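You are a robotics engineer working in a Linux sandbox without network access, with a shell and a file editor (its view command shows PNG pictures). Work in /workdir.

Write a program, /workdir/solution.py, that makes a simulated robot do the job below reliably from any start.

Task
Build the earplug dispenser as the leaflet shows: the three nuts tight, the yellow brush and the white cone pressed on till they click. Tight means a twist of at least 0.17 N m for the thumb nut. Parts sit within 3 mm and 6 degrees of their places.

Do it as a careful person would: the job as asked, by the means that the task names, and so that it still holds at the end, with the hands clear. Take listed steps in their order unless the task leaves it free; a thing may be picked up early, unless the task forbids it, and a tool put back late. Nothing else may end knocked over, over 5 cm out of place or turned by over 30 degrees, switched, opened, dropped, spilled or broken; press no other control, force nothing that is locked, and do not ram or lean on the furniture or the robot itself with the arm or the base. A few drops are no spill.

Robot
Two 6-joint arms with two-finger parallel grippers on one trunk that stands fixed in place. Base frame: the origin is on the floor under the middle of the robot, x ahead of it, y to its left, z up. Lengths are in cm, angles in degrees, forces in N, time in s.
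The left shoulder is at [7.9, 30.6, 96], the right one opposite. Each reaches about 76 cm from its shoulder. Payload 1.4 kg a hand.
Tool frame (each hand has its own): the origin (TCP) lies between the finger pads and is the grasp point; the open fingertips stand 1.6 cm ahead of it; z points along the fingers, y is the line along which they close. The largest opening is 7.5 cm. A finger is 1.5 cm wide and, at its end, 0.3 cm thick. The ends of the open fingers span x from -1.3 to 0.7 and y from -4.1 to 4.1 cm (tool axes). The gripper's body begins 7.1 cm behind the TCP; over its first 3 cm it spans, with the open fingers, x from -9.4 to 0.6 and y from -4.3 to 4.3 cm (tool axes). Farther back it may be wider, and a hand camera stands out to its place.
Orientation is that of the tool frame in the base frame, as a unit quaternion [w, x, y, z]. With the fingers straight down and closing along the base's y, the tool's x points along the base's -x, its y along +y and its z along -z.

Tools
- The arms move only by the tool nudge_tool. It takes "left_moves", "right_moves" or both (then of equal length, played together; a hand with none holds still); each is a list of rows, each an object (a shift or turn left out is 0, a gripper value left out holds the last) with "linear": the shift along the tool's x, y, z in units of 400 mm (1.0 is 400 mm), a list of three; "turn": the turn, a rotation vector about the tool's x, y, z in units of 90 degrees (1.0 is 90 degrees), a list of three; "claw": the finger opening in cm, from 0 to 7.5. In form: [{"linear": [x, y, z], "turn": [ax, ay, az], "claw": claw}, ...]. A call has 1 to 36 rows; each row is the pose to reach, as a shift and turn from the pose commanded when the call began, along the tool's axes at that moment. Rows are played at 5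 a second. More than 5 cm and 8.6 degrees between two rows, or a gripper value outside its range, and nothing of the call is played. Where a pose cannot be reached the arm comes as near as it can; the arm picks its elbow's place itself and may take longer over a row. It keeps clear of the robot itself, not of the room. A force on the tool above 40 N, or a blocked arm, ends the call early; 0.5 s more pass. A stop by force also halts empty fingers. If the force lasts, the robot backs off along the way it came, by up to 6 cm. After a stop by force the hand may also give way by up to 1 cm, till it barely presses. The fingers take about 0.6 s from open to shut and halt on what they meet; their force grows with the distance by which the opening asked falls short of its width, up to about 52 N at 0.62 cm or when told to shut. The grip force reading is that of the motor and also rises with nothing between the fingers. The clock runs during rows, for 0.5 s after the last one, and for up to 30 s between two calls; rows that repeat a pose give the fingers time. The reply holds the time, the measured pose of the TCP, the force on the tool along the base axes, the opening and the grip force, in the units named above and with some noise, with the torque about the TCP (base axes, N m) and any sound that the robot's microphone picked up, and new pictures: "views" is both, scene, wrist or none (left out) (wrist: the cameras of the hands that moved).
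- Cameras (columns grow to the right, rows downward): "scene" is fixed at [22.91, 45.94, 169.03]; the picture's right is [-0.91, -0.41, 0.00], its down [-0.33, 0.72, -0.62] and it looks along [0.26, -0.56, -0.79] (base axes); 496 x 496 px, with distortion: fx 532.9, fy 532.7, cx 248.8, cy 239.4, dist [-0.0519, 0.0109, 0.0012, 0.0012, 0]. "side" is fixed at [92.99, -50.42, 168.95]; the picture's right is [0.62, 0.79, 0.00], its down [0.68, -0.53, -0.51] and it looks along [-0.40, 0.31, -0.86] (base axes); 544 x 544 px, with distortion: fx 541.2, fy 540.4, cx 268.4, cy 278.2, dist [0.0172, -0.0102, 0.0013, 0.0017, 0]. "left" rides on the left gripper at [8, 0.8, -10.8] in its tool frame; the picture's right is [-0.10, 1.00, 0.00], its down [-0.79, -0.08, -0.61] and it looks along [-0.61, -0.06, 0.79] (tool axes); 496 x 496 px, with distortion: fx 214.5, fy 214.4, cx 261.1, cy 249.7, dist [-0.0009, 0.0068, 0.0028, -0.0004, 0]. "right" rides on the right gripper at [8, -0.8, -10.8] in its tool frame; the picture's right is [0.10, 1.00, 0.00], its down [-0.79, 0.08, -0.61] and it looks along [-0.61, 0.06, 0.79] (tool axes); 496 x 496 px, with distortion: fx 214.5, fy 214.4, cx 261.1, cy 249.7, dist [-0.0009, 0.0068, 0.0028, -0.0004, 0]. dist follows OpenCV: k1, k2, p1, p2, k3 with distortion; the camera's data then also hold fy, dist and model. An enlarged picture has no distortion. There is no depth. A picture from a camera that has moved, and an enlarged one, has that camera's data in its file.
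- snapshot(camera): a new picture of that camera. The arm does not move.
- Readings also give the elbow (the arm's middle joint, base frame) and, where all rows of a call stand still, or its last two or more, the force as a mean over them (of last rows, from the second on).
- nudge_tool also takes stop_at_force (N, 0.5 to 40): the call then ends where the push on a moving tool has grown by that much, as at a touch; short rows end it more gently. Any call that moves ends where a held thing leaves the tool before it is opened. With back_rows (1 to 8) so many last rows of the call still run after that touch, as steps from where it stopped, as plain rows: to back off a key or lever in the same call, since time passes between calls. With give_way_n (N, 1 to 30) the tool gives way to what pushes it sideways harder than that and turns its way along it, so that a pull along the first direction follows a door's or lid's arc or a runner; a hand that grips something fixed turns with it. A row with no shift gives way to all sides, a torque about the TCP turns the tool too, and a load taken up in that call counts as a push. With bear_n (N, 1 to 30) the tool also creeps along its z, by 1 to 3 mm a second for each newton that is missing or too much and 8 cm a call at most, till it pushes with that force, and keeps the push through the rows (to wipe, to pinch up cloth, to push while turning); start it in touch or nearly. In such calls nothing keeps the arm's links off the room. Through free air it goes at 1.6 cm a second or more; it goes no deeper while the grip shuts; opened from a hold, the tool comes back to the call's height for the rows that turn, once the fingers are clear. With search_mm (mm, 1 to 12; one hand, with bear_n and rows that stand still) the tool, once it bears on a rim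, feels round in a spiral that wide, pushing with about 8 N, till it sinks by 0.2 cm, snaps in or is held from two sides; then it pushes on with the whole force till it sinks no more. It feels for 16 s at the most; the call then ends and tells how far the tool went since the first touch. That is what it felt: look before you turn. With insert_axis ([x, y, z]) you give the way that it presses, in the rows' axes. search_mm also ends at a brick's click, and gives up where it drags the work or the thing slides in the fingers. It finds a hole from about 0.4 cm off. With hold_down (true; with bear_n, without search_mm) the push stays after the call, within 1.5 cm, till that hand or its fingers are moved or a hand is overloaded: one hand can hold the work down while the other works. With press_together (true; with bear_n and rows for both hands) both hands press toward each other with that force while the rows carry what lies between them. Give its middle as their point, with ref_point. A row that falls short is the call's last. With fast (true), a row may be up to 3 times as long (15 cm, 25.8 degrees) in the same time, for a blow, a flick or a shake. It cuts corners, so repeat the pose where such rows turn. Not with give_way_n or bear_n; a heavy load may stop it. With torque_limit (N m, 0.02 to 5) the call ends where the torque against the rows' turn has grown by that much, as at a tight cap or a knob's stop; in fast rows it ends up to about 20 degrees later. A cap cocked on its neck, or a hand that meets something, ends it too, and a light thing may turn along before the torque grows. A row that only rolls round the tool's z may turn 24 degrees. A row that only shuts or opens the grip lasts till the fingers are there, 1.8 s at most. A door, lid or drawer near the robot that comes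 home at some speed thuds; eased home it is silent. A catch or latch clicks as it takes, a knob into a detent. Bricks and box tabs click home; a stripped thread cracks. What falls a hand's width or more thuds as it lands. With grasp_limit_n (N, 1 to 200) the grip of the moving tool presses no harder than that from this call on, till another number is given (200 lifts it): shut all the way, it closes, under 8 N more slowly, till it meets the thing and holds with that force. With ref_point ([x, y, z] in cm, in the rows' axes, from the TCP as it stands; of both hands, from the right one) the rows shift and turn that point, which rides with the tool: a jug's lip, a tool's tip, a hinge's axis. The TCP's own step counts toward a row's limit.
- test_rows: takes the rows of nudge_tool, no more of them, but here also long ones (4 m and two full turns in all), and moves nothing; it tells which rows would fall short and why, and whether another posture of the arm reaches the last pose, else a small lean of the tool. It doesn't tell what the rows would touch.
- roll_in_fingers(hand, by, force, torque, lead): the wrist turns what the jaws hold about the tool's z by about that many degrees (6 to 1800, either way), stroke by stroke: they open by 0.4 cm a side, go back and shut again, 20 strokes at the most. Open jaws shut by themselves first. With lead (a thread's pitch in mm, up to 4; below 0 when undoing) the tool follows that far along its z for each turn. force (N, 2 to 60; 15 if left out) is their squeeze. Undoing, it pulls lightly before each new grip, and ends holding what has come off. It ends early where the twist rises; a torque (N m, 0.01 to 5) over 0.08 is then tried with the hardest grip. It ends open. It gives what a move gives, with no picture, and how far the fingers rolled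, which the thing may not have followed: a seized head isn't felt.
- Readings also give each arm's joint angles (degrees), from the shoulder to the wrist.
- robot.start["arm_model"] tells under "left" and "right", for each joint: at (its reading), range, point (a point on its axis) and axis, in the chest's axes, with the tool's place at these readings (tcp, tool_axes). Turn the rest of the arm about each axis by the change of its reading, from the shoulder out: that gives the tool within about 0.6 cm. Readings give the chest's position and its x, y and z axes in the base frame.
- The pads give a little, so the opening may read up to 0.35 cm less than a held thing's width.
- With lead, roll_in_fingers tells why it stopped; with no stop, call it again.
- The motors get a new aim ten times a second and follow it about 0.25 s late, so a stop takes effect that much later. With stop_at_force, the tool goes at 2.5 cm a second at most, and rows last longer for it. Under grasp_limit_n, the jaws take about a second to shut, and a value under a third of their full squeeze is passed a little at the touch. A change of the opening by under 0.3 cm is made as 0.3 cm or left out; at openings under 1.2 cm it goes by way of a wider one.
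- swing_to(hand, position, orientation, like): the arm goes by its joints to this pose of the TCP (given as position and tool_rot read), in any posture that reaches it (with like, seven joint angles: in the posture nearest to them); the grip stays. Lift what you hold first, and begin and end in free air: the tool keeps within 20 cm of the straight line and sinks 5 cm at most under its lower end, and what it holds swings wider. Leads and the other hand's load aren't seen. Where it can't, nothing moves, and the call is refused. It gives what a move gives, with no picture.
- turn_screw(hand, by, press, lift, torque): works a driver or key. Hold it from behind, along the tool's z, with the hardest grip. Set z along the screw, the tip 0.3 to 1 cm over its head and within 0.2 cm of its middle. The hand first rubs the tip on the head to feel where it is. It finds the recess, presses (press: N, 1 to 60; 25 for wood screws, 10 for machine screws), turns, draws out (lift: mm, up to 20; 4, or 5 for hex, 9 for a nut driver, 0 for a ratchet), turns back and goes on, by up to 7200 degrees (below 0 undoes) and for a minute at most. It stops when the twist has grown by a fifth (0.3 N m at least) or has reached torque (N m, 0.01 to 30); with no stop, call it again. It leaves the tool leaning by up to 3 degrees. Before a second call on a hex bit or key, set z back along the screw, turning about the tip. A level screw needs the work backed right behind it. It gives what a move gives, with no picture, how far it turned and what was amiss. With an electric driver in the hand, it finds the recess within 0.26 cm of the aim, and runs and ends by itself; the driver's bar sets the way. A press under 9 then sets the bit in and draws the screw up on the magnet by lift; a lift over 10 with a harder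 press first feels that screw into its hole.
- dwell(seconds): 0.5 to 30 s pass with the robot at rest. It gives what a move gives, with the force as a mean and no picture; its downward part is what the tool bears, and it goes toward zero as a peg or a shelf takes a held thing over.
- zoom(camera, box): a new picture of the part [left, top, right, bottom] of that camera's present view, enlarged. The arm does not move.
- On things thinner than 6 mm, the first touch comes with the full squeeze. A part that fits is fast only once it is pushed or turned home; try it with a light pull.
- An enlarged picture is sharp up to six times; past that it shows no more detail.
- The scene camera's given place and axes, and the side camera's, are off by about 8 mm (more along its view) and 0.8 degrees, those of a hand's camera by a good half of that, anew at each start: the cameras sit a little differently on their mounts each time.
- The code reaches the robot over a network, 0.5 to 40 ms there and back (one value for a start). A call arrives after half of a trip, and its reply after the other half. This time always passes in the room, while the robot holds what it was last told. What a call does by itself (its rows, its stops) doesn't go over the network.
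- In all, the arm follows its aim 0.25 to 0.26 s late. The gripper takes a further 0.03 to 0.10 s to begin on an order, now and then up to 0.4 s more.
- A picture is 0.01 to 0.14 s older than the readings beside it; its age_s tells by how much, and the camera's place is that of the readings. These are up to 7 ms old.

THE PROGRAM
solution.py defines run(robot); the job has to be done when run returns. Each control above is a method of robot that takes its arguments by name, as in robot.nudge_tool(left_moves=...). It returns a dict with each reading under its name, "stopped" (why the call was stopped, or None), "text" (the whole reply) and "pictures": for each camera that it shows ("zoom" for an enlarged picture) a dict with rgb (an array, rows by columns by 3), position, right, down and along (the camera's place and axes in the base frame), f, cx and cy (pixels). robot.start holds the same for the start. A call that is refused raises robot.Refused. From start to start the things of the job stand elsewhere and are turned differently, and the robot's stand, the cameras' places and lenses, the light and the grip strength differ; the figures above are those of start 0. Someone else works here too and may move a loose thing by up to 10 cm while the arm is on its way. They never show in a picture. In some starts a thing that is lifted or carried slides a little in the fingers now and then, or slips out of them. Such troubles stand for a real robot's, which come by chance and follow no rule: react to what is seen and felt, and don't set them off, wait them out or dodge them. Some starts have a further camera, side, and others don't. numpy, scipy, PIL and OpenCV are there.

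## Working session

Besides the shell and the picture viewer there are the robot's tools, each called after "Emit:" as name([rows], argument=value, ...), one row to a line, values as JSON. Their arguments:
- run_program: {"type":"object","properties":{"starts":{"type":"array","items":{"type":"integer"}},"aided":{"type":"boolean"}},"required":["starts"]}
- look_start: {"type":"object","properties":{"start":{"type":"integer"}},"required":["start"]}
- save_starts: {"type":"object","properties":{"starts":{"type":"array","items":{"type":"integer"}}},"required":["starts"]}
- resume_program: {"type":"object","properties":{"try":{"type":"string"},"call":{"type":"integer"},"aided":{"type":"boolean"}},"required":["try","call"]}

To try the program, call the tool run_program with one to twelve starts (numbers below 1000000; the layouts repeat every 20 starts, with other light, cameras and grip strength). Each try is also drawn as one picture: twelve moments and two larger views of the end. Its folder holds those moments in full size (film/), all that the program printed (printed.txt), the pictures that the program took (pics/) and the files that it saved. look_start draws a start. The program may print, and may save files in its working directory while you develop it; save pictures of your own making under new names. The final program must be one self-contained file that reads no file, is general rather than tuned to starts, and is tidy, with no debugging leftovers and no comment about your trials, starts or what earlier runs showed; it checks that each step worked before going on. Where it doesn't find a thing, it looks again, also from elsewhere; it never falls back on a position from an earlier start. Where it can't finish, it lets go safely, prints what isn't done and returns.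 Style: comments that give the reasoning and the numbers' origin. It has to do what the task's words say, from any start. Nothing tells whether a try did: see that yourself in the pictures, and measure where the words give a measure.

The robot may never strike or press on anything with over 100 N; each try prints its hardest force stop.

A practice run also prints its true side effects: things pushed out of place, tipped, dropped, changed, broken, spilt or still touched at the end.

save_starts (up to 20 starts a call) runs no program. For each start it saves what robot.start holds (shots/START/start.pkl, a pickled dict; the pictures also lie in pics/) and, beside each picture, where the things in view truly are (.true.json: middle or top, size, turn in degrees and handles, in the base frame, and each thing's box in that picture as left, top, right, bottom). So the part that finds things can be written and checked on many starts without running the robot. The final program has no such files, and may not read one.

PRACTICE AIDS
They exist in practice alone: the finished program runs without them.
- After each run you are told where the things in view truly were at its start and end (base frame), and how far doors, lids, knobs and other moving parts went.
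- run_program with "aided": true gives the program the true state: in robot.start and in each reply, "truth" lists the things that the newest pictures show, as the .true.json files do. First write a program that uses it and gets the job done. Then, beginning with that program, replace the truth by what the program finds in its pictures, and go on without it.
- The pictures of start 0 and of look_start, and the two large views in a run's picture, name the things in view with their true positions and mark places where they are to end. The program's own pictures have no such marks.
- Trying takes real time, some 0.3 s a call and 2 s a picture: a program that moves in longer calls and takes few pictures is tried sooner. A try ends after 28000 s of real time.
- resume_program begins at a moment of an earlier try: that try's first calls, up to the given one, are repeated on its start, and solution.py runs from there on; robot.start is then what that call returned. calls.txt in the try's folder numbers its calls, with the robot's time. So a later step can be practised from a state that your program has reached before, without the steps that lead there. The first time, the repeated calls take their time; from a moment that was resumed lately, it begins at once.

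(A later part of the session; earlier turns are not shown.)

```bash
cd /workdir; rm -rf runs/*/pics; cut -c1-330 runs/024_start8/log.txt | grep -v "settle 0\|look"
```

```text
4 layout 8
27 steep 6 [3.1, 0.8, 4.5] dq [-0.11 1.72 0.89 0.35 -0.1 0.08] dx 2.2 [-6.63 -3.03 2.53] 35.90 []
28 steep 10 [2.3, 1.0, 9.0] dq [-0.01 3.08 1.66 0.66 -0.18 -0.14] dx 3.9 [-6.65 -3.04 2.42] 37.20 []
29 steep 13 [3.5, 0.7, 13.0] dq [ 0.05 4.15 2.23 0.79 -0.28 0.04] dx 5.3 [-6.68 -3.05 2.34] 38.60 []
30 steep 16 [1.4, 0.2, 14.9] dq [ 0.06 5.24 2.82 0.9 -0.3 -0.06] dx 6.6 [-6.7 -3.06 2.29] 39.90 []
31 steep 19 [4.7, 1.4, 18.8] dq [ 0. 6.49 2.94 1.36 -0.3 -0.09] dx 7.9 [-6.75 -3.08 2.23] 41.30 []
32 steep 22 [3.4, 1.0, 20.1] dq [ 0.05 7.41 3.5 1.41 -0.4 -0.08] dx 9.0 [-6.88 -3.12 2.07] 42.60 []
33 steep 26 [3.6, 1.0, 24.9] dq [ 0.04 8.72 4.47 1.38 -0.47 -0.1 ] dx 10.8 [-6.95 -3.15 1.95] 44.00 []
34 steep 30 [-1.1, 0.7, 26.5] dq [ 0.06 9.77 5.3 1.41 -0.57 -0.12] dx 12.2 [-7.1 -3.2 1.6] 45.30 []
39 flat 6 [0.3, 0.1, 4.9] dq [-0.05 2. 1.39 4.46 0. -0.07] dx 4.9 [ 1.03 -0.19 2.39] 55.40 []
40 flat 10 [1.2, -0.3, 7.1] dq [-0.01 3.75 2.4 7.47 0.01 -0.11] dx 8.5 [ 0.9 -0.23 2.25] 56.70 []
42 flat 12 [-0.3, -0.2, 2.4] dq [ 0.07 4.82 3. 9.71 0.06 -0.12] dx 10.8 [ 1.15 -0.15 2.59] 58.60 ['stops so far: 1', 'stopped in row 4 (right hand): the arm was blocked (hand on something outside); the commanded pose is now the measured one']
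47 give 6 [1.7, -0.2, 4.0] dq [0.02 2.04 1.41 4.46 0.09 0.03] dx 4.9 [ 1.07 -0.24 2.41] 68.10 ['stops so far: 1']
49 give 12 [-1.0, -1.1, 2.9] dq [-0.04 4.79 2.95 9.63 -0.05 -0.23] dx 10.7 [ 1.17 -0.2 2.6 ] 69.90 ['stops so far: 2', 'stopped in row 4 (right hand): the arm was blocked (hand on something outside); the commanded pose is now the measured one']
54 pulse 16 [-2.1, -1.9, 6.6] dq [ 0.02 6.26 3.87 12.6 0.06 -0.08] dx 13.9 [ 1.05 -0.25 2.45] 80.60 ['stops so far: 2']
55 pulse 22 [-3.4, -0.3, 4.3] dq [ 0.08 8.75 5.65 17.23 0.11 -0.23] dx 19.1 [ 1.05 -0.25 2.46] 83.90 ['stops so far: 2']
56 pulse 28 [-1.4, -0.3, 5.1] dq [ 0.12 11.46 6.53 22.83 0.09 -0.31] dx 23.9 [ 1.05 -0.27 2.47] 87.30 ['stops so far: 2']
59 bear 10 [-1.9, -0.7, 12.3] dq [-0.01 3.51 2.34 7.78 0.04 -0.01] dx 8.4 [ 1.08 -0.19 2.16] 95.00 ['stops so far: 2']
61 bear 16 [-2.0, -0.5, 4.6] dq [ 0.03 6.6 4.12 12.8 -0. -0.26] dx 14.5 [ 1.31 -0.11 2.59] 97.20 ['stops so far: 3', 'stopped in row 6 (right hand): the arm was blocked (hand on something outside); the commanded pose is now the measured one']
63 bear 22 [-3.3, -0.9, 4.6] dq [ 0.01 9.03 4.86 18.7 0.12 -0.24] dx 19.3 [ 1.32 -0.11 2.58] 100.00 ['stops so far: 4', 'stopped in row 8 (right hand): the arm was blocked (hand on something outside); the commanded pose is now the measured one']
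65 bear 26 [-2.3, -0.6, 2.6] dq [ 0.03 10.82 5.59 22.56 0.21 -0.29] dx 22.7 [ 1.3 -0.12 2.58] 102.60 ['stops so far: 5', 'stopped in row 7 (right hand): the arm was blocked (hand on something outside); the commanded pose is now the measured one']
```

```bash
cd /workdir && wc -l src/*.py dev/*.py && ls runs | tail -30 && df -h . && free -m
```

```text
   276 src/a_geom.py
   134 src/b_parts.py
   240 src/c_vision.py
   301 src/d_arm.py
   186 src/e_find.py
   105 src/f_room.py
   163 src/g_plan.py
    95 src/h_look.py
   218 src/i_job.py
   140 src/j_build.py
     7 dev/build.py
    36 dev/bundle.py
    46 dev/cal1.py
    17 dev/cal2.py
    19 dev/close1.py
    37 dev/close2.py
    41 dev/common.py
    20 dev/dim3.py
    55 dev/dims.py
     7 dev/ed.py
    74 dev/exp.py
    21 dev/fing1.py
    49 dev/fing2.py
    34 dev/fit1.py
    22 dev/fit2.py
     8 dev/hand1.py
    27 dev/kin0.py
    25 dev/lag1.py
    38 dev/load.py
    20 dev/m_close.py
    23 dev/m_exp2.py
    10 dev/m_hand.py
    25 dev/m_nut1.py
    20 dev/m_nut2.py
    36 dev/m_nut3.py
    22 dev/m_press.py
    24 dev/m_small.py
    10 dev/m_small2.py
    27 dev/m_survey.py
    11 dev/m_try1.py
     7 dev/m_try2.py
    18 dev/mklay.py
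     6 dev/note.py
    24 dev/rec.py
    24 dev/show.py
    13 dev/small1.py
    16 dev/small2.py
    12 dev/small3.py
    12 dev/small4.py
    12 dev/sv.py
    30 dev/sv2.py
    35 dev/sv3.py
     8 dev/t_board.py
    13 dev/t_hunt.py
    36 dev/t_loc.py
    27 dev/t_plan.py
    25 dev/util.py
    18 dev/wr1.py
  3005 total
011_start13
011_start14
011_start15
011_start16
011_start17
011_start18
011_start19
012_start0
013_start0
013_start1
013_start2
013_start4
014_start1
015_start1
016_start0
016_start1
016_start3
016_start8
017_start0
017_start3
017_start6
017_start8
018_start8
019_start1
019_start8
020_start8
021_start8
022_start8
023_start8
024_start8
Filesystem      Size  Used Avail Use% Mounted on
/dev/vda        252G  3.2G   79G   4% /
               total        used        free      shared  buff/cache   available
Mem:            3984         355        3570          13         279        3629
Swap:              0           0           0
```

```bash
cd /workdir && cat src/a_geom.py src/b_parts.py src/c_vision.py
```

```text
from functools import lru_cache
from itertools import product

import cv2
import numpy as np
from scipy.ndimage import maximum_filter
from scipy.spatial import ConvexHull
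from scipy.spatial.transform import Rotation

cv2.setNumThreads(1)
norm, inv = np.linalg.norm, np.linalg.inv
UP = np.array([0.0, 0.0, 1.0])


# ---------------------------------------------------------------- poses (4 x 4, cm)

def rot(vector):
    """Rotation matrix of a rotation vector in degrees."""
    return cv2.Rodrigues(np.radians(np.asarray(vector, float)))[0]


def rotvec(R):
    """Rotation vector, in degrees, of a rotation matrix."""
    return Rotation.from_matrix(R).as_rotvec(degrees=True)


def pose(p=(0, 0, 0), R=None):
    T = np.eye(4)
    T[:3, 3] = p
    if R is not None:
        T[:3, :3] = R
    return T


def apply(T, points):
    return np.asarray(points, float) @ T[:3, :3].T + T[:3, 3]


def moved(T, shift=(0, 0, 0), turn=(0, 0, 0)):
    """T shifted, and turned about its own origin, along the outer axes."""
    return pose(T[:3, 3] + shift, rot(turn) @ T[:3, :3])


def difference(A, B):
    """The shift and turn for which moved(B, ...) gives A."""
    return np.r_[A[:3, 3] - B[:3, 3], rotvec(A[:3, :3] @ B[:3, :3].T)]


def unit(v):
    v = np.asarray(v, float)
    return v / np.maximum(norm(v, axis=-1, keepdims=True), 1e-12)


def angle(a, b):
    return np.degrees(np.arccos(np.clip(unit(a) @ unit(b), -1, 1)))


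def swing(a, b):
    """The shortest rotation that takes direction a to direction b."""
    axis = np.cross(a, b)
    if norm(axis) < 1e-9:
        axis = np.cross(a, (0.6, 0.8, 0.0))
    return rot(unit(axis) * angle(a, b))


def heading(degrees):
    return np.array([np.cos(np.radians(degrees)), np.sin(np.radians(degrees)), 0.0])


def poses(places, rotations):
    """Many poses at once."""
    T = np.zeros(np.broadcast_shapes(np.shape(places)[:-1], np.shape(rotations)[:-2]) + (4, 4))
    T[..., :3, :3], T[..., :3, 3], T[..., 3, 3] = rotations, places, 1
    return T


def spaced(points, count):
    """So many of the points, as far apart as they come."""
    chosen, gap = [0], np.inf
    while len(chosen) < count:
        gap = np.minimum(gap, norm(points - points[chosen[-1]], axis=1))
        chosen.append(gap.argmax())
    return points[chosen]


# ---------------------------------------------------------------- solids
# A solid lists points along its edges: place, tangent and the outward normals of the two
# faces that meet there. Seen from an eye, an edge shows where exactly one of its faces is
# turned to the eye (an outline), or both are and they meet sharply (a crease).

CREASE_COS = np.cos(np.radians(38))


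def showing_edges(table, eye):
    points, first, second = table[:, 0], table[:, 2], table[:, 3]
    sight = eye - points
    a, b = (sight * first).sum(1) > 0, (sight * second).sum(1) > 0
    return table[(a != b) | (a & b & ((first * second).sum(1) < CREASE_COS))]


class Lathe:
    """A turned solid about an upright axis. Its profile of (radius, height) runs up the outside."""

    def __init__(self, profile, at=(0, 0), step=0.15):
        self.a = np.array(profile, float)
        self.b = np.roll(self.a, -1, 0)
        self.at, self.step = np.array([at[0], at[1], 0.0]), step
        run = unit(self.b - self.a)
        self.normals = np.c_[run[:, 1], -run[:, 0]]
        rings = []
        for (r, z), after, before in zip(self.a, self.normals, np.roll(self.normals, 1, 0)):
            if r > 0:
                t = np.linspace(0, 2 * np.pi, max(16, int(2 * np.pi * r / step)), endpoint=False)
                out = np.c_[np.cos(t), np.sin(t), 0 * t]
                rings.append(np.stack([self.at + out * r + UP * z, np.cross(UP, out),
                                       out * before[0] + UP * before[1], out * after[0] + UP * after[1]], 1))
        self.table = np.concatenate(rings)
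        faces = (self.a[:, 0] > 0) | (self.b[:, 0] > 0)
        self.a, self.b, self.normals = self.a[faces], self.b[faces], self.normals[faces]

    def edges(self, eye):
        found = [showing_edges(self.table, eye)]
        x, y, height = eye - self.at
        for a, b, (nr, nz) in zip(self.a, self.b, self.normals):
            if abs(nr) < 0.05 or norm(b - a) < self.step:
                continue
            # The flank's outline lies where its normal stands square to the line of sight.
            c = (nr * a[0] - nz * (height - a[1])) / (nr * max(np.hypot(x, y), 1e-6))
            if abs(c) < 1:
                count = int(norm(b - a) / self.step)
                rz = a + (b - a) * ((np.arange(count) + 0.5) / count)[:, None]
                for side in (-1, 1):
                    out = heading(np.degrees(np.arctan2(y, x) + side * np.arccos(c)))
                    rows = np.empty((count, 4, 3))
                    rows[:, 0] = self.at + rz[:, :1] * out + rz[:, 1:] * UP
                    rows[:, 1] = UP * nr - out * nz
                    rows[:, 2:] = out * nr + UP * nz
                    found.append(rows)
        return np.concatenate(found)

    def hides(self, points, eye):
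        p, d = points - self.at, eye - points
        pp, pd, dd = [(u[:, :2] * v[:, :2]).sum(1)[:, None] for u, v in ((p, p), (p, d), (d, d))]
        z, dz = p[:, 2:], d[:, 2:] + 1e-12
        flat = np.abs(self.normals[:, 0]) < 1e-6
        a, b = self.a[flat], self.b[flat]
        t = (a[:, 1] - z) / dz
        rr = pp + 2 * t * pd + t * t * dd
        hit = ((t > 0) & (t < 1) & ((rr - a[:, 0] ** 2) * (rr - b[:, 0] ** 2) < 0)).any(1)
        a, b = self.a[~flat], self.b[~flat]
        slope = (b[:, 0] - a[:, 0]) / (b[:, 1] - a[:, 1])
        r, dr = a[:, 0] + slope * (z - a[:, 1]), slope * dz
        qa, qb, qc = dd - dr * dr + 1e-12, pd - r * dr, pp - r * r
        square = qb * qb - qa * qc
        for side in (-1, 1):
            t = (side * np.sqrt(np.abs(square)) - qb) / qa
            level = z + t * dz
            hit |= ((square > 0) & (t > 0) & (t < 1) & ((level - a[:, 1]) * (level - b[:, 1]) < 0)).any(1)
        return hit

    def distance(self, points):
        """Distance from the surface, below zero inside."""
        p = points - self.at
        rz = np.c_[np.hypot(p[:, 0], p[:, 1]), p[:, 2]][:, None]
        run = self.b - self.a
        t = np.clip(((rz - self.a) * run).sum(2) / (run * run).sum(1), 0, 1)
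        gap = norm(rz - self.a - t[..., None] * run, axis=2).min(1)
        s = (rz[..., 1] - self.a[:, 1]) / (run[:, 1] + 1e-12)
        crossings = ((s >= 0) & (s < 1) & (self.a[:, 0] + s * run[:, 0] > rz[..., 0])).sum(1)
        return np.where(crossings % 2, -gap, gap)


class Hull:
    """The convex hull of some corners, with upright through holes (x, y, radius)."""

    def __init__(self, corners, holes=(), step=0.3):
        corners = np.asarray(corners, float)
        hull = ConvexHull(corners)
        self.planes = np.unique(hull.equations.round(6), axis=0)
        self.holes = holes
        rows = []
        for i, (face, neighbours) in enumerate(zip(hull.simplices, hull.neighbors)):
            for k, j in enumerate(neighbours):
                first, second = hull.equations[i, :3], hull.equations[j, :3]
                if j > i and first @ second < 0.9999:
                    a, b = corners[np.sort(np.delete(face, k))]
                    count = int(norm(b - a) / step) + 1
                    rows += [(a + (b - a) * (n + 0.5) / count, unit(b - a), first, second) for n in range(count)]
        for x, y, r in holes:
            for out in map(heading, np.arange(0, 360, 15 if r < 0.6 else 10)):
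                for z, face in ((corners[:, 2].min(), -UP), (corners[:, 2].max(), UP)):
                    rows.append(((x, y, z) + out * r, (-out[1], out[0], 0), -out, face))
        self.table = np.array(rows)

    def edges(self, eye):
        return showing_edges(self.table, eye)

    def hides(self, points, eye):
        d = eye - points
        rate = d @ self.planes[:, :3].T + 1e-12
        t = -(points @ self.planes[:, :3].T + self.planes[:, 3]) / rate
        enter = np.where(rate < 0, t, 0).max(1).clip(0, None)
        leave = np.where(rate > 0, t, 1).min(1).clip(None, 1)
        hit = enter < leave
        for x, y, r in self.holes:
            ends = [norm(points[:, :2] + s[:, None] * d[:, :2] - (x, y), axis=1) for s in (enter, leave)]
            hit &= np.maximum(*ends) > r
        return hit

    def distance(self, points):
        """A lower bound of the distance from the surface, below zero inside."""
        gap = (points @ self.planes[:, :3].T + self.planes[:, 3]).max(1)
        for x, y, r in self.holes:
            gap = np.maximum(gap, r - norm(points[:, :2] - (x, y), axis=1))
        return gap


def box(x, y, z, step=0.3):
    return Hull([(a, b, c) for a in x for b in y for c in z], step=step)


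def slab(discs, z, holes=(), facets=16):
    """A plate whose outline is stretched round some discs (x, y, radius)."""
    outline = [(x, y, 0) + r * heading(a) for x, y, r in discs for a in np.arange(facets) * 360 / facets]
    return Hull([p + UP * level for p in outline for level in z], holes)


def pipe(inner, outer, z, at=(0, 0), step=0.15):
    return Lathe([(inner, z[0]), (outer, z[0]), (outer, z[1]), (inner, z[1])], at, step)


class Shape:
    """Some solids in one frame."""

    def __init__(self, *solids, clear=False):
        self.solids, self.clear = solids, clear
        self.points = np.concatenate([s.table[:, 0] for s in solids])
        self.balls = []
        for s in solids:
            middle = (s.table[:, 0].min(0) + s.table[:, 0].max(0)) / 2
            self.balls.append((middle, norm(s.table[:, 0] - middle, axis=1).max() + 0.3))

    def edges(self, eye):
        return np.concatenate([s.edges(eye) for s in self.solids])

    def hides(self, points, eye):
        hidden = np.zeros(len(points), bool)
        sight = unit(points - eye)
        for solid, (middle, radius) in zip(self.solids, self.balls):
            to = middle - eye
            near = ~hidden & (to @ to - (sight @ to) ** 2 < radius ** 2)
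            if near.any():
                hidden[near] = solid.hides(points[near], eye)
        return hidden

    def distance(self, points, cap=3.0):
        gap = np.full(len(points), cap)
        for solid, (middle, radius) in zip(self.solids, self.balls):
            near = norm(points - middle, axis=1) < radius + cap
            if near.any():
                gap[near] = np.minimum(gap[near], solid.distance(points[near]))
        return gap


class Body:
    """A shape at a pose."""

    def __init__(self, name, shape, T):
        self.name, self.shape, self.T = name, shape, T

    def hides(self, points, eye):
        back = inv(self.T)
        return self.shape.hides(apply(back, points), apply(back, eye))

    def distance(self, points):
        return self.shape.distance(apply(inv(self.T), points))


# ---------------------------------------------------------------- the kit
# Sizes (cm) were fitted to enlarged pictures. The world frame has its origin on the board's
# top, under the axle of the finished dispenser; x points to the leaflet and z up. A part's own
# frame has its origin under its axis, and stands as the part does in the dispenser.

TABLE = -1.1
BOARD_X, BOARD_Y = (-19.48, 10.42), (-37.95, 37.95)
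BASE_X, BASE_Y = (-9.9, 8.5), (-8.97, 8.97)
RODS = [(6.6, 0.0), (-2.2, 6.2), (-2.2, -6.2)]
BASE_TOP, ROD_TOP = 0.8, 11.08
NUT_SEAT, THREAD, PITCH = 9.3, 0.62, 0.1  # a nut slides freely till it is that high above its seat
OUTLET, SLOT, BRUSH_HOLE = (-2.7, 0.0), (-8.1, 5.5), (1.29, -2.37)
PLATE = [(x, y, 1.3) for x, y in RODS] + [(-2.6, 0, 2.16)]
ROD_HOLES = [(x, y, 0.355) for x, y in RODS]

BOARD = Shape(box(BOARD_X, BOARD_Y, (-0.82, 0), 0.8))
BASE = Shape(slab([(x, y, 1.57) for x in (-8.33, 6.93) for y in (-7.4, 7.4)], (0, BASE_TOP)),
             *[Lathe([(0, BASE_TOP), (0.28, BASE_TOP), (0.28, ROD_TOP - 0.1), (0.18, ROD_TOP), (0, ROD_TOP)], at)
               for at in RODS],
             pipe(2.15, 2.45, (BASE_TOP, 1.1), OUTLET, 0.3),
             box((-8.65, -7.55), (2.2, 8.8), (BASE_TOP, 1.8)))
HOLDERS = Shape(box((-16.7, -15.3), (2.2, 8.8), (0, 0.9)), pipe(0.5, 1.09, (0, 0.8), (-16, -5)))
PEGS = Shape(pipe(0, 1.0, (0, 0.8), (-7, 32.5)), pipe(0, 0.52, (0.8, 1.25), (-7, 32.5)),
             *[pipe(0, 0.26, (0, 1.0), at) for y in (0, 1, 2) for at in ((-10.5, -13.5 - 5 * y), (-15.5, 23 + 5.5 * y))])


def bush(bore, outer, height):
    """A sleeve with a chamfer at both ends of its bore."""
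    return Shape(Lathe([(bore, 0.1), (bore + 0.1, 0), (outer, 0), (outer, height), (bore + 0.1, height), (bore, height - 0.1)],
                       step=0.1))


class Kind:
    """A sort of part.

    colour: bounds on brightness, redness and yellowness (see tints).
    rests: the tilts at which it can lie on level ground.
    grip: the width between the jaws, how far their middle is from the axis, and the heights to take it at.
    places: where it belongs in the dispenser.
    entry: how high above that place it meets what guides it.
    guide: the sort of part that guides it, if not the base.
    fall: how far it may be left to slide down that guide.
    spins: after how many degrees about its axis it looks the same (0: it is round).
    keyed: whether that turn matters in the dispenser.
    flips: whether it is the same upside down.
    weight, squeeze: in N."""

    def __init__(self, name, shape, colour, rests, grip, places, entry, guide=None, fall=0.0,
                 spins=0, keyed=False, flips=False, weight=0.1, squeeze=200):
        self.name, self.shape, self.colour, self.rests = name, shape, np.array(colour, float), rests
        self.width, self.offset, self.heights = grip
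        self.places, self.entry, self.guide, self.fall = places, entry, guide, fall
        self.spins, self.keyed, self.flips, self.weight, self.squeeze = spins, keyed, flips, weight, squeeze
        self.height = shape.points[:, 2].max()
        self.middle = UP * self.height / 2
        self.radius = norm(shape.points[:, :2], axis=1).max()
        self.size = norm(shape.points - self.middle, axis=1).max()
        self.corners = spaced(shape.points[ConvexHull(shape.points).vertices], 32)


def on_rods(height):
    return [(x, y, height) for x, y in RODS]


ANY, DARK, PALE = [(-9, 9)] * 3, [(-9, -0.7), (-0.35, 0.1), (-0.6, -0.1)], [(-0.7, 0.9), (-0.3, 0), (-0.55, -0.15)]
YELLOW, ORANGE = [(-1.6, 0.9), (-0.25, 0.25), (0.2, 9)], [(-1.6, 0.3), (0.3, 9), (0.1, 9)]
TEAL = [(-1.3, 0.3), (-9, -0.6), (-0.7, 0)]

CUP = Kind("cup", Shape(Lathe([(0, 0), (2.01, 0), (2.4, 2.58), (2.25, 2.58), (1.89, 0.23), (0, 0.23)], step=0.2)),
           ORANGE, (0, 82, 180), (4.8, 0, [2.2]), [(*OUTLET, BASE_TOP)], 0.3, squeeze=15)
LONG = Kind("long sleeve", bush(0.355, 0.8, 4.5), ANY, (0, 90), (1.6, 0, [3.6, 2.9, 2.25, 4.2]),
            on_rods(BASE_TOP), ROD_TOP - BASE_TOP, fall=2.5, flips=True, weight=0.2)
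AXLE = Kind("axle plate", Shape(slab(PLATE, (0, 0.5), ROD_HOLES + [(*OUTLET, 1.0)], 24),
                                Lathe([(0, 0.5), (0.59, 0.5), (0.59, 3.77), (0.46, 3.9), (0, 3.9)])),
< truncated lines 353-362 >
..., 0.5), ROD_HOLES + [(0, 0, 1.21), (1.29, 2.37, 0.84), (*BRUSH_HOLE, 0.45)], 24),
                    Lathe([(4.08, 0.5), (4.39, 0.5), (4.39, 1.7), (4.2, 1.7), (4.08, 1.58)], step=0.3)),
              TEAL, (0,), (0.42, 4.18, [1.6, 1.25]), [(0, 0, 8.8)], 2.3, fall=0.5, spins=360, keyed=True, weight=0.7)
NUT = Kind("thumb nut", Shape(Lathe([(0.325, 0.08), (0.41, 0), (0.74, 0), (0.74, 0.55), (1.2, 0.55), (1.2, 1.57), (0.325, 1.57)],
                                     step=0.1)),
           YELLOW, (0, 50, 90, 180), (2.4, 0, [1.3, 1.15, 1.6]), on_rods(NUT_SEAT + THREAD), ROD_TOP - NUT_SEAT - THREAD,
           weight=0.3)
RIBS = [r * heading(a + d) + UP * z for a in range(0, 360, 60) for d in (-6.3, 6.3)
        for r, z in ((1.5, 0.98), (1.59, 1.8), (0.45, 3.38))]
CONE = Kind("cone", Shape(Lathe([(0, 1.0), (1.12, 1.0), (1.12, 0.1), (1.22, 0), (1.5, 0), (1.5, 0.98), (1.15, 1.8), (0, 1.8)],
                                step=0.1), Hull(RIBS, step=0.15)),
            PALE, (0, 90, 122), (3.1, 0, [1.1, 0.8]), [(0, 0, 10.2)], 1.0, WHEEL, spins=60)
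BRUSH = Kind("brush", Shape(Lathe([(0, 0), (0.31, 0), (0.39, 0.08), (0.39, 0.6), (0.65, 0.6), (0.65, 2.33), (0.58, 2.4), (0, 2.4)],
                                  step=0.1)),
             YELLOW, (0, 90, 180), (1.3, 0, [1.8, 1.4, 2.2]), [(*BRUSH_HOLE, 8.7)], 0.6, COLLAR)
CARD = Kind("card", Shape(box((-0.15, 0.15), (-2.8, 2.8), (0, 4.2), 0.15)), ANY, (0, 90), (0.3, 0, [3.3]),
            [(*SLOT, BASE_TOP)], 1.0, fall=0.3, spins=180, keyed=True)
TUBE = Kind("tube", Shape(pipe(3.73, 4.0, (0, 8), step=0.25), clear=True), ANY, (0, 90), (0.5, 3.75, [7.4, 7.7]),
            [(0, 0, 9.3)], 1.2, COLLAR, flips=True, weight=0.6)
LID = Kind("lid", Shape(Lathe([(0, 0), (3.48, 0), (3.65, 0.8), (4.2, 0.8), (4.2, 1.13), (4, 1.25), (1.1, 1.41), (1.1, 2.83),
                               (0.94, 3), (0, 3)], step=0.2)),
           TEAL, (0, 150), (2.2, 0, [2.5, 2.2]), [(0, 0, 16.5)], 0.8, TUBE, weight=0.4)
KINDS = [CUP, LONG, AXLE, SHORT, RING, WHEEL, COLLAR, NUT, BRUSH, CONE, CARD, TUBE, LID]

# The big parts have their own places on the board. They help to tell the board from afar.
LAID = {AXLE: (0, 19, 0), COLLAR: (0, -18.5, 0), WHEEL: (4, 32, 0), CUP: (-14.5, 15, 0), CARD: (-16, 5.5, 0),
        RING: (-7, 32.5, 0.8)}
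COLOURS = {"board": (215, 165, 100), "base": (95, 85, 85), "axle plate": (250, 235, 215), "wheel": (215, 100, 25),
           "collar plate": (35, 130, 120), "cup": (200, 100, 35)}


class Part(Body):
    def __init__(self, kind, T):
        super().__init__(kind.name, kind.shape, T)
        self.kind = kind

    @property
    def middle(self):
        return apply(self.T, self.kind.middle)


def within(points, xs, ys, margin=0.0):
    x, y = points[..., 0], points[..., 1]
    return (x > xs[0] - margin) & (x < xs[1] + margin) & (y > ys[0] - margin) & (y < ys[1] + margin)


def ground(points):
    """The height of the table, the board or the base under these points."""
    return np.where(within(points, BASE_X, BASE_Y), BASE_TOP, np.where(within(points, BOARD_X, BOARD_Y), 0, TABLE))


# ---------------------------------------------------------------- pictures and edge fitting

def camera_pose(picture):
    u, _, v = np.linalg.svd(np.c_[picture["right"], picture["down"], picture["along"]])
    return pose(picture["position"], u @ v)


class Camera:
    """Where a camera stood, and what of the robot was in its way. All pictures from there share it."""

    def __init__(self, T, blockers=()):
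        self.T, self.blockers = T, list(blockers)


class View:
    """An enlarged picture, which has no distortion."""

    def __init__(self, picture, camera):
        self.camera = camera
        self.f, self.centre = picture["f"], np.array([picture["cx"], picture["cy"]]) - 0.5
        self.rgb = np.ascontiguousarray(picture["rgb"])
        self.size = np.array(self.rgb.shape[1::-1])
        # The root evens out the contrast of edges between dark and between bright things.
        self.tone = cv2.GaussianBlur(16 * np.sqrt(self.rgb.astype(np.float32) + 12), (0, 0), 0.8)
        self.grain = np.median(norm(self.tone[::4, 2:] - self.tone[::4, :-2], axis=2)) / 2
        self.responses = {}

    def project(self, points):
        local = apply(inv(self.camera.T), points)
        depth = np.maximum(local[..., 2], 1e-3)
        return self.centre + self.f * local[..., :2] / depth[..., None], depth

    def inside(self, pixels, border=3):
        return ((pixels >= border) & (pixels < self.size - 1 - border)).all(-1)

    def ray(self, pixel):
        return self.camera.T[:3, :3] @ unit(np.r_[(pixel - self.centre) / self.f, 1])

    def response(self, shrink):
        """For eight directions, from 0 to 1: how clearly an edge runs across it at each pixel."""
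        if shrink not in self.responses:
            small = cv2.resize(self.tone, None, fx=1 / shrink, fy=1 / shrink, interpolation=cv2.INTER_AREA)
            gx, gy = cv2.Sobel(small, -1, 1, 0) / 8, cv2.Sobel(small, -1, 0, 1) / 8
            slope = np.array([norm(gx * np.float32(c) + gy * np.float32(s), axis=2)
                              for c, s, _ in map(heading, np.arange(8) * 22.5)])
            along = np.roll(slope, 4, 0)
            self.responses[shrink] = np.clip(slope - 1.5 * along - 0.4, 0, None) / (slope + 3)
        return self.responses[shrink]

    def smoothed(self, shrink):
        if -shrink not in self.responses:
            self.responses[-shrink] = np.array([cv2.GaussianBlur(m, (0, 0), 0.6) for m in self.response(shrink)])
        return self.responses[-shrink]


def stitched(tiles):
    """One view made of overlapping tiles from one camera."""
    f = tiles[0].f
    centre = np.max([tile.centre * f / tile.f for tile in tiles], 0) - 3
    size = tuple(np.max([centre + (tile.size - tile.centre) * f / tile.f for tile in tiles], 0).astype(int) - 3)
    total = 0
    for tile in tiles:
        ramp = np.minimum(np.arange(tile.size[0]), np.arange(tile.size[0])[::-1]).clip(0.1, 60)
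        weighted = (np.dstack([tile.rgb, np.ones(tile.size)]) * np.outer(ramp, ramp)[..., None]).astype(np.float32)
        total = total + cv2.warpAffine(weighted, np.c_[np.eye(2) * f / tile.f, centre - tile.centre * f / tile.f], size)
    rgb = np.round(total[..., :3] / (total[..., 3:] + 1e-9)).astype(np.uint8)
    return View({"rgb": rgb, "f": f, "cx": centre[0] + 0.5, "cy": centre[1] + 0.5}, tiles[0].camera)


def sample(image, pixels):
    pixels = pixels.astype(np.float32)
    return cv2.remap(image, pixels[..., 0], pixels[..., 1], cv2.INTER_LINEAR, borderMode=cv2.BORDER_REPLICATE)


def seen_edges(eye, body, others=()):
    """Points and tangents, in the body's own frame, of those edges that show from the eye."""
    local_eye = apply(inv(body.T), eye)
    rows = body.shape.edges(local_eye)
    lifted = rows[:, 0] + 0.02 * unit(rows[:, 2] + rows[:, 3])
    if not body.shape.clear:
        keep = ~body.shape.hides(lifted, local_eye)
        rows, lifted = rows[keep], lifted[keep]
    lifted = apply(body.T, lifted)
    lifted += 0.12 * unit(eye - lifted)
    for other in others:
        if other is not body and not other.shape.clear and len(rows):
            keep = ~other.hides(lifted, eye)
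            rows, lifted = rows[keep], lifted[keep]
    return rows[:, :2]


def drawn(view, T, edges):
    """The edges of a body at T in a view: points, pixels, normals in the picture, depths."""
    points = apply(T, edges[:, 0])
    pixels, depth = view.project(points)
    run = unit(view.project(points + 0.01 * edges[:, 1] @ T[:3, :3].T)[0] - pixels)
    keep = view.inside(pixels) & (depth > 1)
    return points[keep], pixels[keep], np.c_[-run[keep, 1], run[keep, 0]], depth[keep]


def edge_offsets(view, pixels, normals, reach):
    """How far along each normal the likeliest edge lies, and how clear it is (0: there is none)."""
    steps = np.arange(-int(reach) - 2, int(reach) + 3)
    line = pixels[:, None] + steps[:, None] * normals[:, None]
    side = 1.5 * np.c_[normals[:, 1], -normals[:, 0]][:, None]
    left, middle, right = [sample(view.tone, line + k * side) for k in (-1, 0, 1)]
    profile = (left + middle + right) / 3
    slope = norm(profile[:, 2:] - profile[:, :-2], axis=2) / 2
    along = norm(right - left, axis=2)[:, 2:-2] / 3
    a, b, c = slope[:, :-2], slope[:, 1:-1], slope[:, 2:]
    clear = np.where((b >= a) & (b > c) & (b > 1.5 * along), (b - 0.4 - 1.2 * view.grain).clip(0) / (b + 3), 0)
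    offset = steps[2:-2] + 0.5 * (a - c) / np.minimum(a - 2 * b + c, -1e-6)
    best = (clear * np.exp(-(steps[2:-2] / reach) ** 2)).argmax(1)
    rows = np.arange(len(best))
    return np.where(clear[rows, best] > 0, offset[rows, best], 0), clear[rows, best]


def direction_bins(normals):
    return np.round(np.arctan2(normals[:, 1], normals[:, 0]) * 8 / np.pi).astype(int) % 8


def pixel_rates(view, points, pixels, normals, depth):
    """How many pixels an edge moves along its normal for each cm that its point moves."""
    inward = -(normals * (pixels - view.centre)).sum(1)
    return (np.c_[normals * view.f, inward] / depth[:, None]) @ view.camera.T[:3, :3].T


def doubt(shift, turn):
    """The covariance of a pose that may be off by so many cm and degrees."""
    return np.diag(np.r_[np.broadcast_to(shift, 3), np.broadcast_to(turn, 3)] ** 2.0)


class Free:
    """Bodies or cameras that a fit may move as one, with the covariance of their pose."""

    def __init__(self, members, spread, about=None):
        self.members = members
        self.start = self.T = members[0].T if about is None else about
        self.prior, self.spread, self.stiffness = spread, spread, inv(spread)

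    def move(self, step):
        new = moved(self.T, step[:3], step[3:])
        for member in self.members:
            member.T = new @ inv(self.T) @ member.T
        self.T = new

    @property
    def surprise(self):
        """How many standard deviations it has moved."""
        step = difference(self.T, self.start)
        return np.sqrt(step @ self.stiffness @ step)

    def rates(self, view, body, points, pixels_per_cm):
        """How far edges of a body move in a view for each cm and degree that this free moves."""
        sign = (body in self.members) - (view.camera in self.members)
        return sign * np.c_[pixels_per_cm, np.radians(np.cross(points - self.T[:3, 3], pixels_per_cm))]


def outlines(pairs, others):
    """For each camera and body among pairs of a view and a body: the edges that show."""
    return {(camera, body): seen_edges(camera.T[:3, 3], body, others + camera.blockers)
            for camera, body in {(view.camera, body) for view, body in pairs}}


def balance(bins):
    """Weights that keep the few edge points that run one way from being outvoted by the many that run another."""
    return 1 / np.sqrt(np.bincount(bins)[bins] + 10)


def search(pairs, free, others, seed, count=1500):
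    """Move the free to the best of many poses drawn from its covariance, ever closer round the good ones."""
    rng, edges, tracks = np.random.default_rng(seed), outlines(pairs, others), []
    for view, body in pairs:
        rows = edges[view.camera, body]
        points, pixels, normals, depth = drawn(view, body.T, rows[::len(rows) // 150 + 1])
        flow = [free.rates(view, body, points, pixel_rates(view, points, pixels, 0 * pixels + way, depth))
                for way in np.eye(2)]
        tracks.append((view, pixels, np.stack(flow, 1), direction_bins(normals)))
    flows = np.concatenate([flow for _, _, flow, _ in tracks]).reshape(-1, 6)
    metric = 2 * flows.T @ flows / max(len(flows), 1)
    best = np.zeros((1, 6))
    first = 16 if np.trace(metric @ free.prior) > 30 ** 2 else 8
    for shrink, reach in ((first, np.inf), (8, first), (4, 6), (4, 4), (2, 2.5), (2, 1.5)):
        # Each round moves the edges by about its reach in pixels, however far that takes the pose.
        spread = inv(free.stiffness / 1.3 + metric / reach ** 2)
        steps = best[np.arange(count) % len(best)]
        steps[len(best):] += rng.normal(size=(count - len(best), 6)) @ np.linalg.cholesky(spread).T
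        scores = np.zeros(count)
        for view, pixels, flow, bins in tracks:
            maps = np.pad(view.response(shrink), ((0, 0), (1, 1), (1, 1)))
            u, v = ((pixels[..., None] + flow @ steps.T + 0.5) / shrink + 1).astype(int).transpose(1, 0, 2)
            scores += balance(bins) @ maps[bins[:, None], v.clip(0, maps.shape[1] - 1), u.clip(0, maps.shape[2] - 1)]
        best = steps[np.argsort(-scores * (1 - 0.003 * (steps @ free.stiffness * steps).sum(1)))[:20]]
    free.move(best[0])


def fit(pairs, free, others, reaches=(8, 5, 3, 2, 2)):
    """Move the free till the bodies' edges lie on the views' edges (robust Gauss-Newton).

    Gives the share of the edge points that found an edge."""
    for turn, reach in enumerate(reaches):
        if turn in (0, len(reaches) - 2):
            edges = outlines(pairs, others)
        rows = [np.zeros((0, 10))]
        for view, body in pairs:
            points, pixels, normals, depth = drawn(view, body.T, edges[view.camera, body])
            if len(points):
                # An edge is known to about 0.4 px, a shape to about 0.1 mm.
                rows.append(np.c_[free.rates(view, body, points, pixel_rates(view, points, pixels, normals, depth)),
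                                  np.transpose(edge_offsets(view, pixels, normals, reach)),
                                  np.hypot(0.4, 0.01 * view.f / depth), balance(direction_bins(normals))])
        J, (offset, clear, noise, votes) = np.concatenate(rows)[:, :6], np.concatenate(rows)[:, 6:].T
        pull, step = free.stiffness @ difference(free.start, free.T), np.zeros(6)
        for width in (1.0, 0.5, 0.35, 0.35):
            # Neighbouring points err alike, so only one in four counts.
            w = clear / noise ** 2 / 4 / (1 + ((offset - J @ step) / max(width * reach, 1.0)) ** 2) ** 2
            free.spread = inv(J.T @ (J * w[:, None]) + free.stiffness)
            step = free.spread @ (J.T @ (w * offset) + pull)
        free.move(step)
    return votes @ (np.minimum(clear / 0.4, 1) * np.exp(-((offset - J @ step) / (3 * noise)) ** 2)) / (votes.sum() + 3)


def locate(pairs, free, others, enough=1.0, tries=5):
    """Fit the free from where it is and from the results of searches, till that share of the edge points has found an edge.

    Leaves it at the best pose and gives its share."""
    results = []
    for seed in range(tries, -1, -1):
        free.move(difference(free.start, free.T))
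        if seed:
            search(pairs, free, others, seed)
        share = fit(pairs, free, others)
        results.append((share - 0.002 * free.surprise ** 2, share, free.T, free.spread))
        if share >= enough:
            break
    _, share, T, free.spread = max(results, key=lambda result: result[0])
    free.move(difference(T, free.T))
    return share
```

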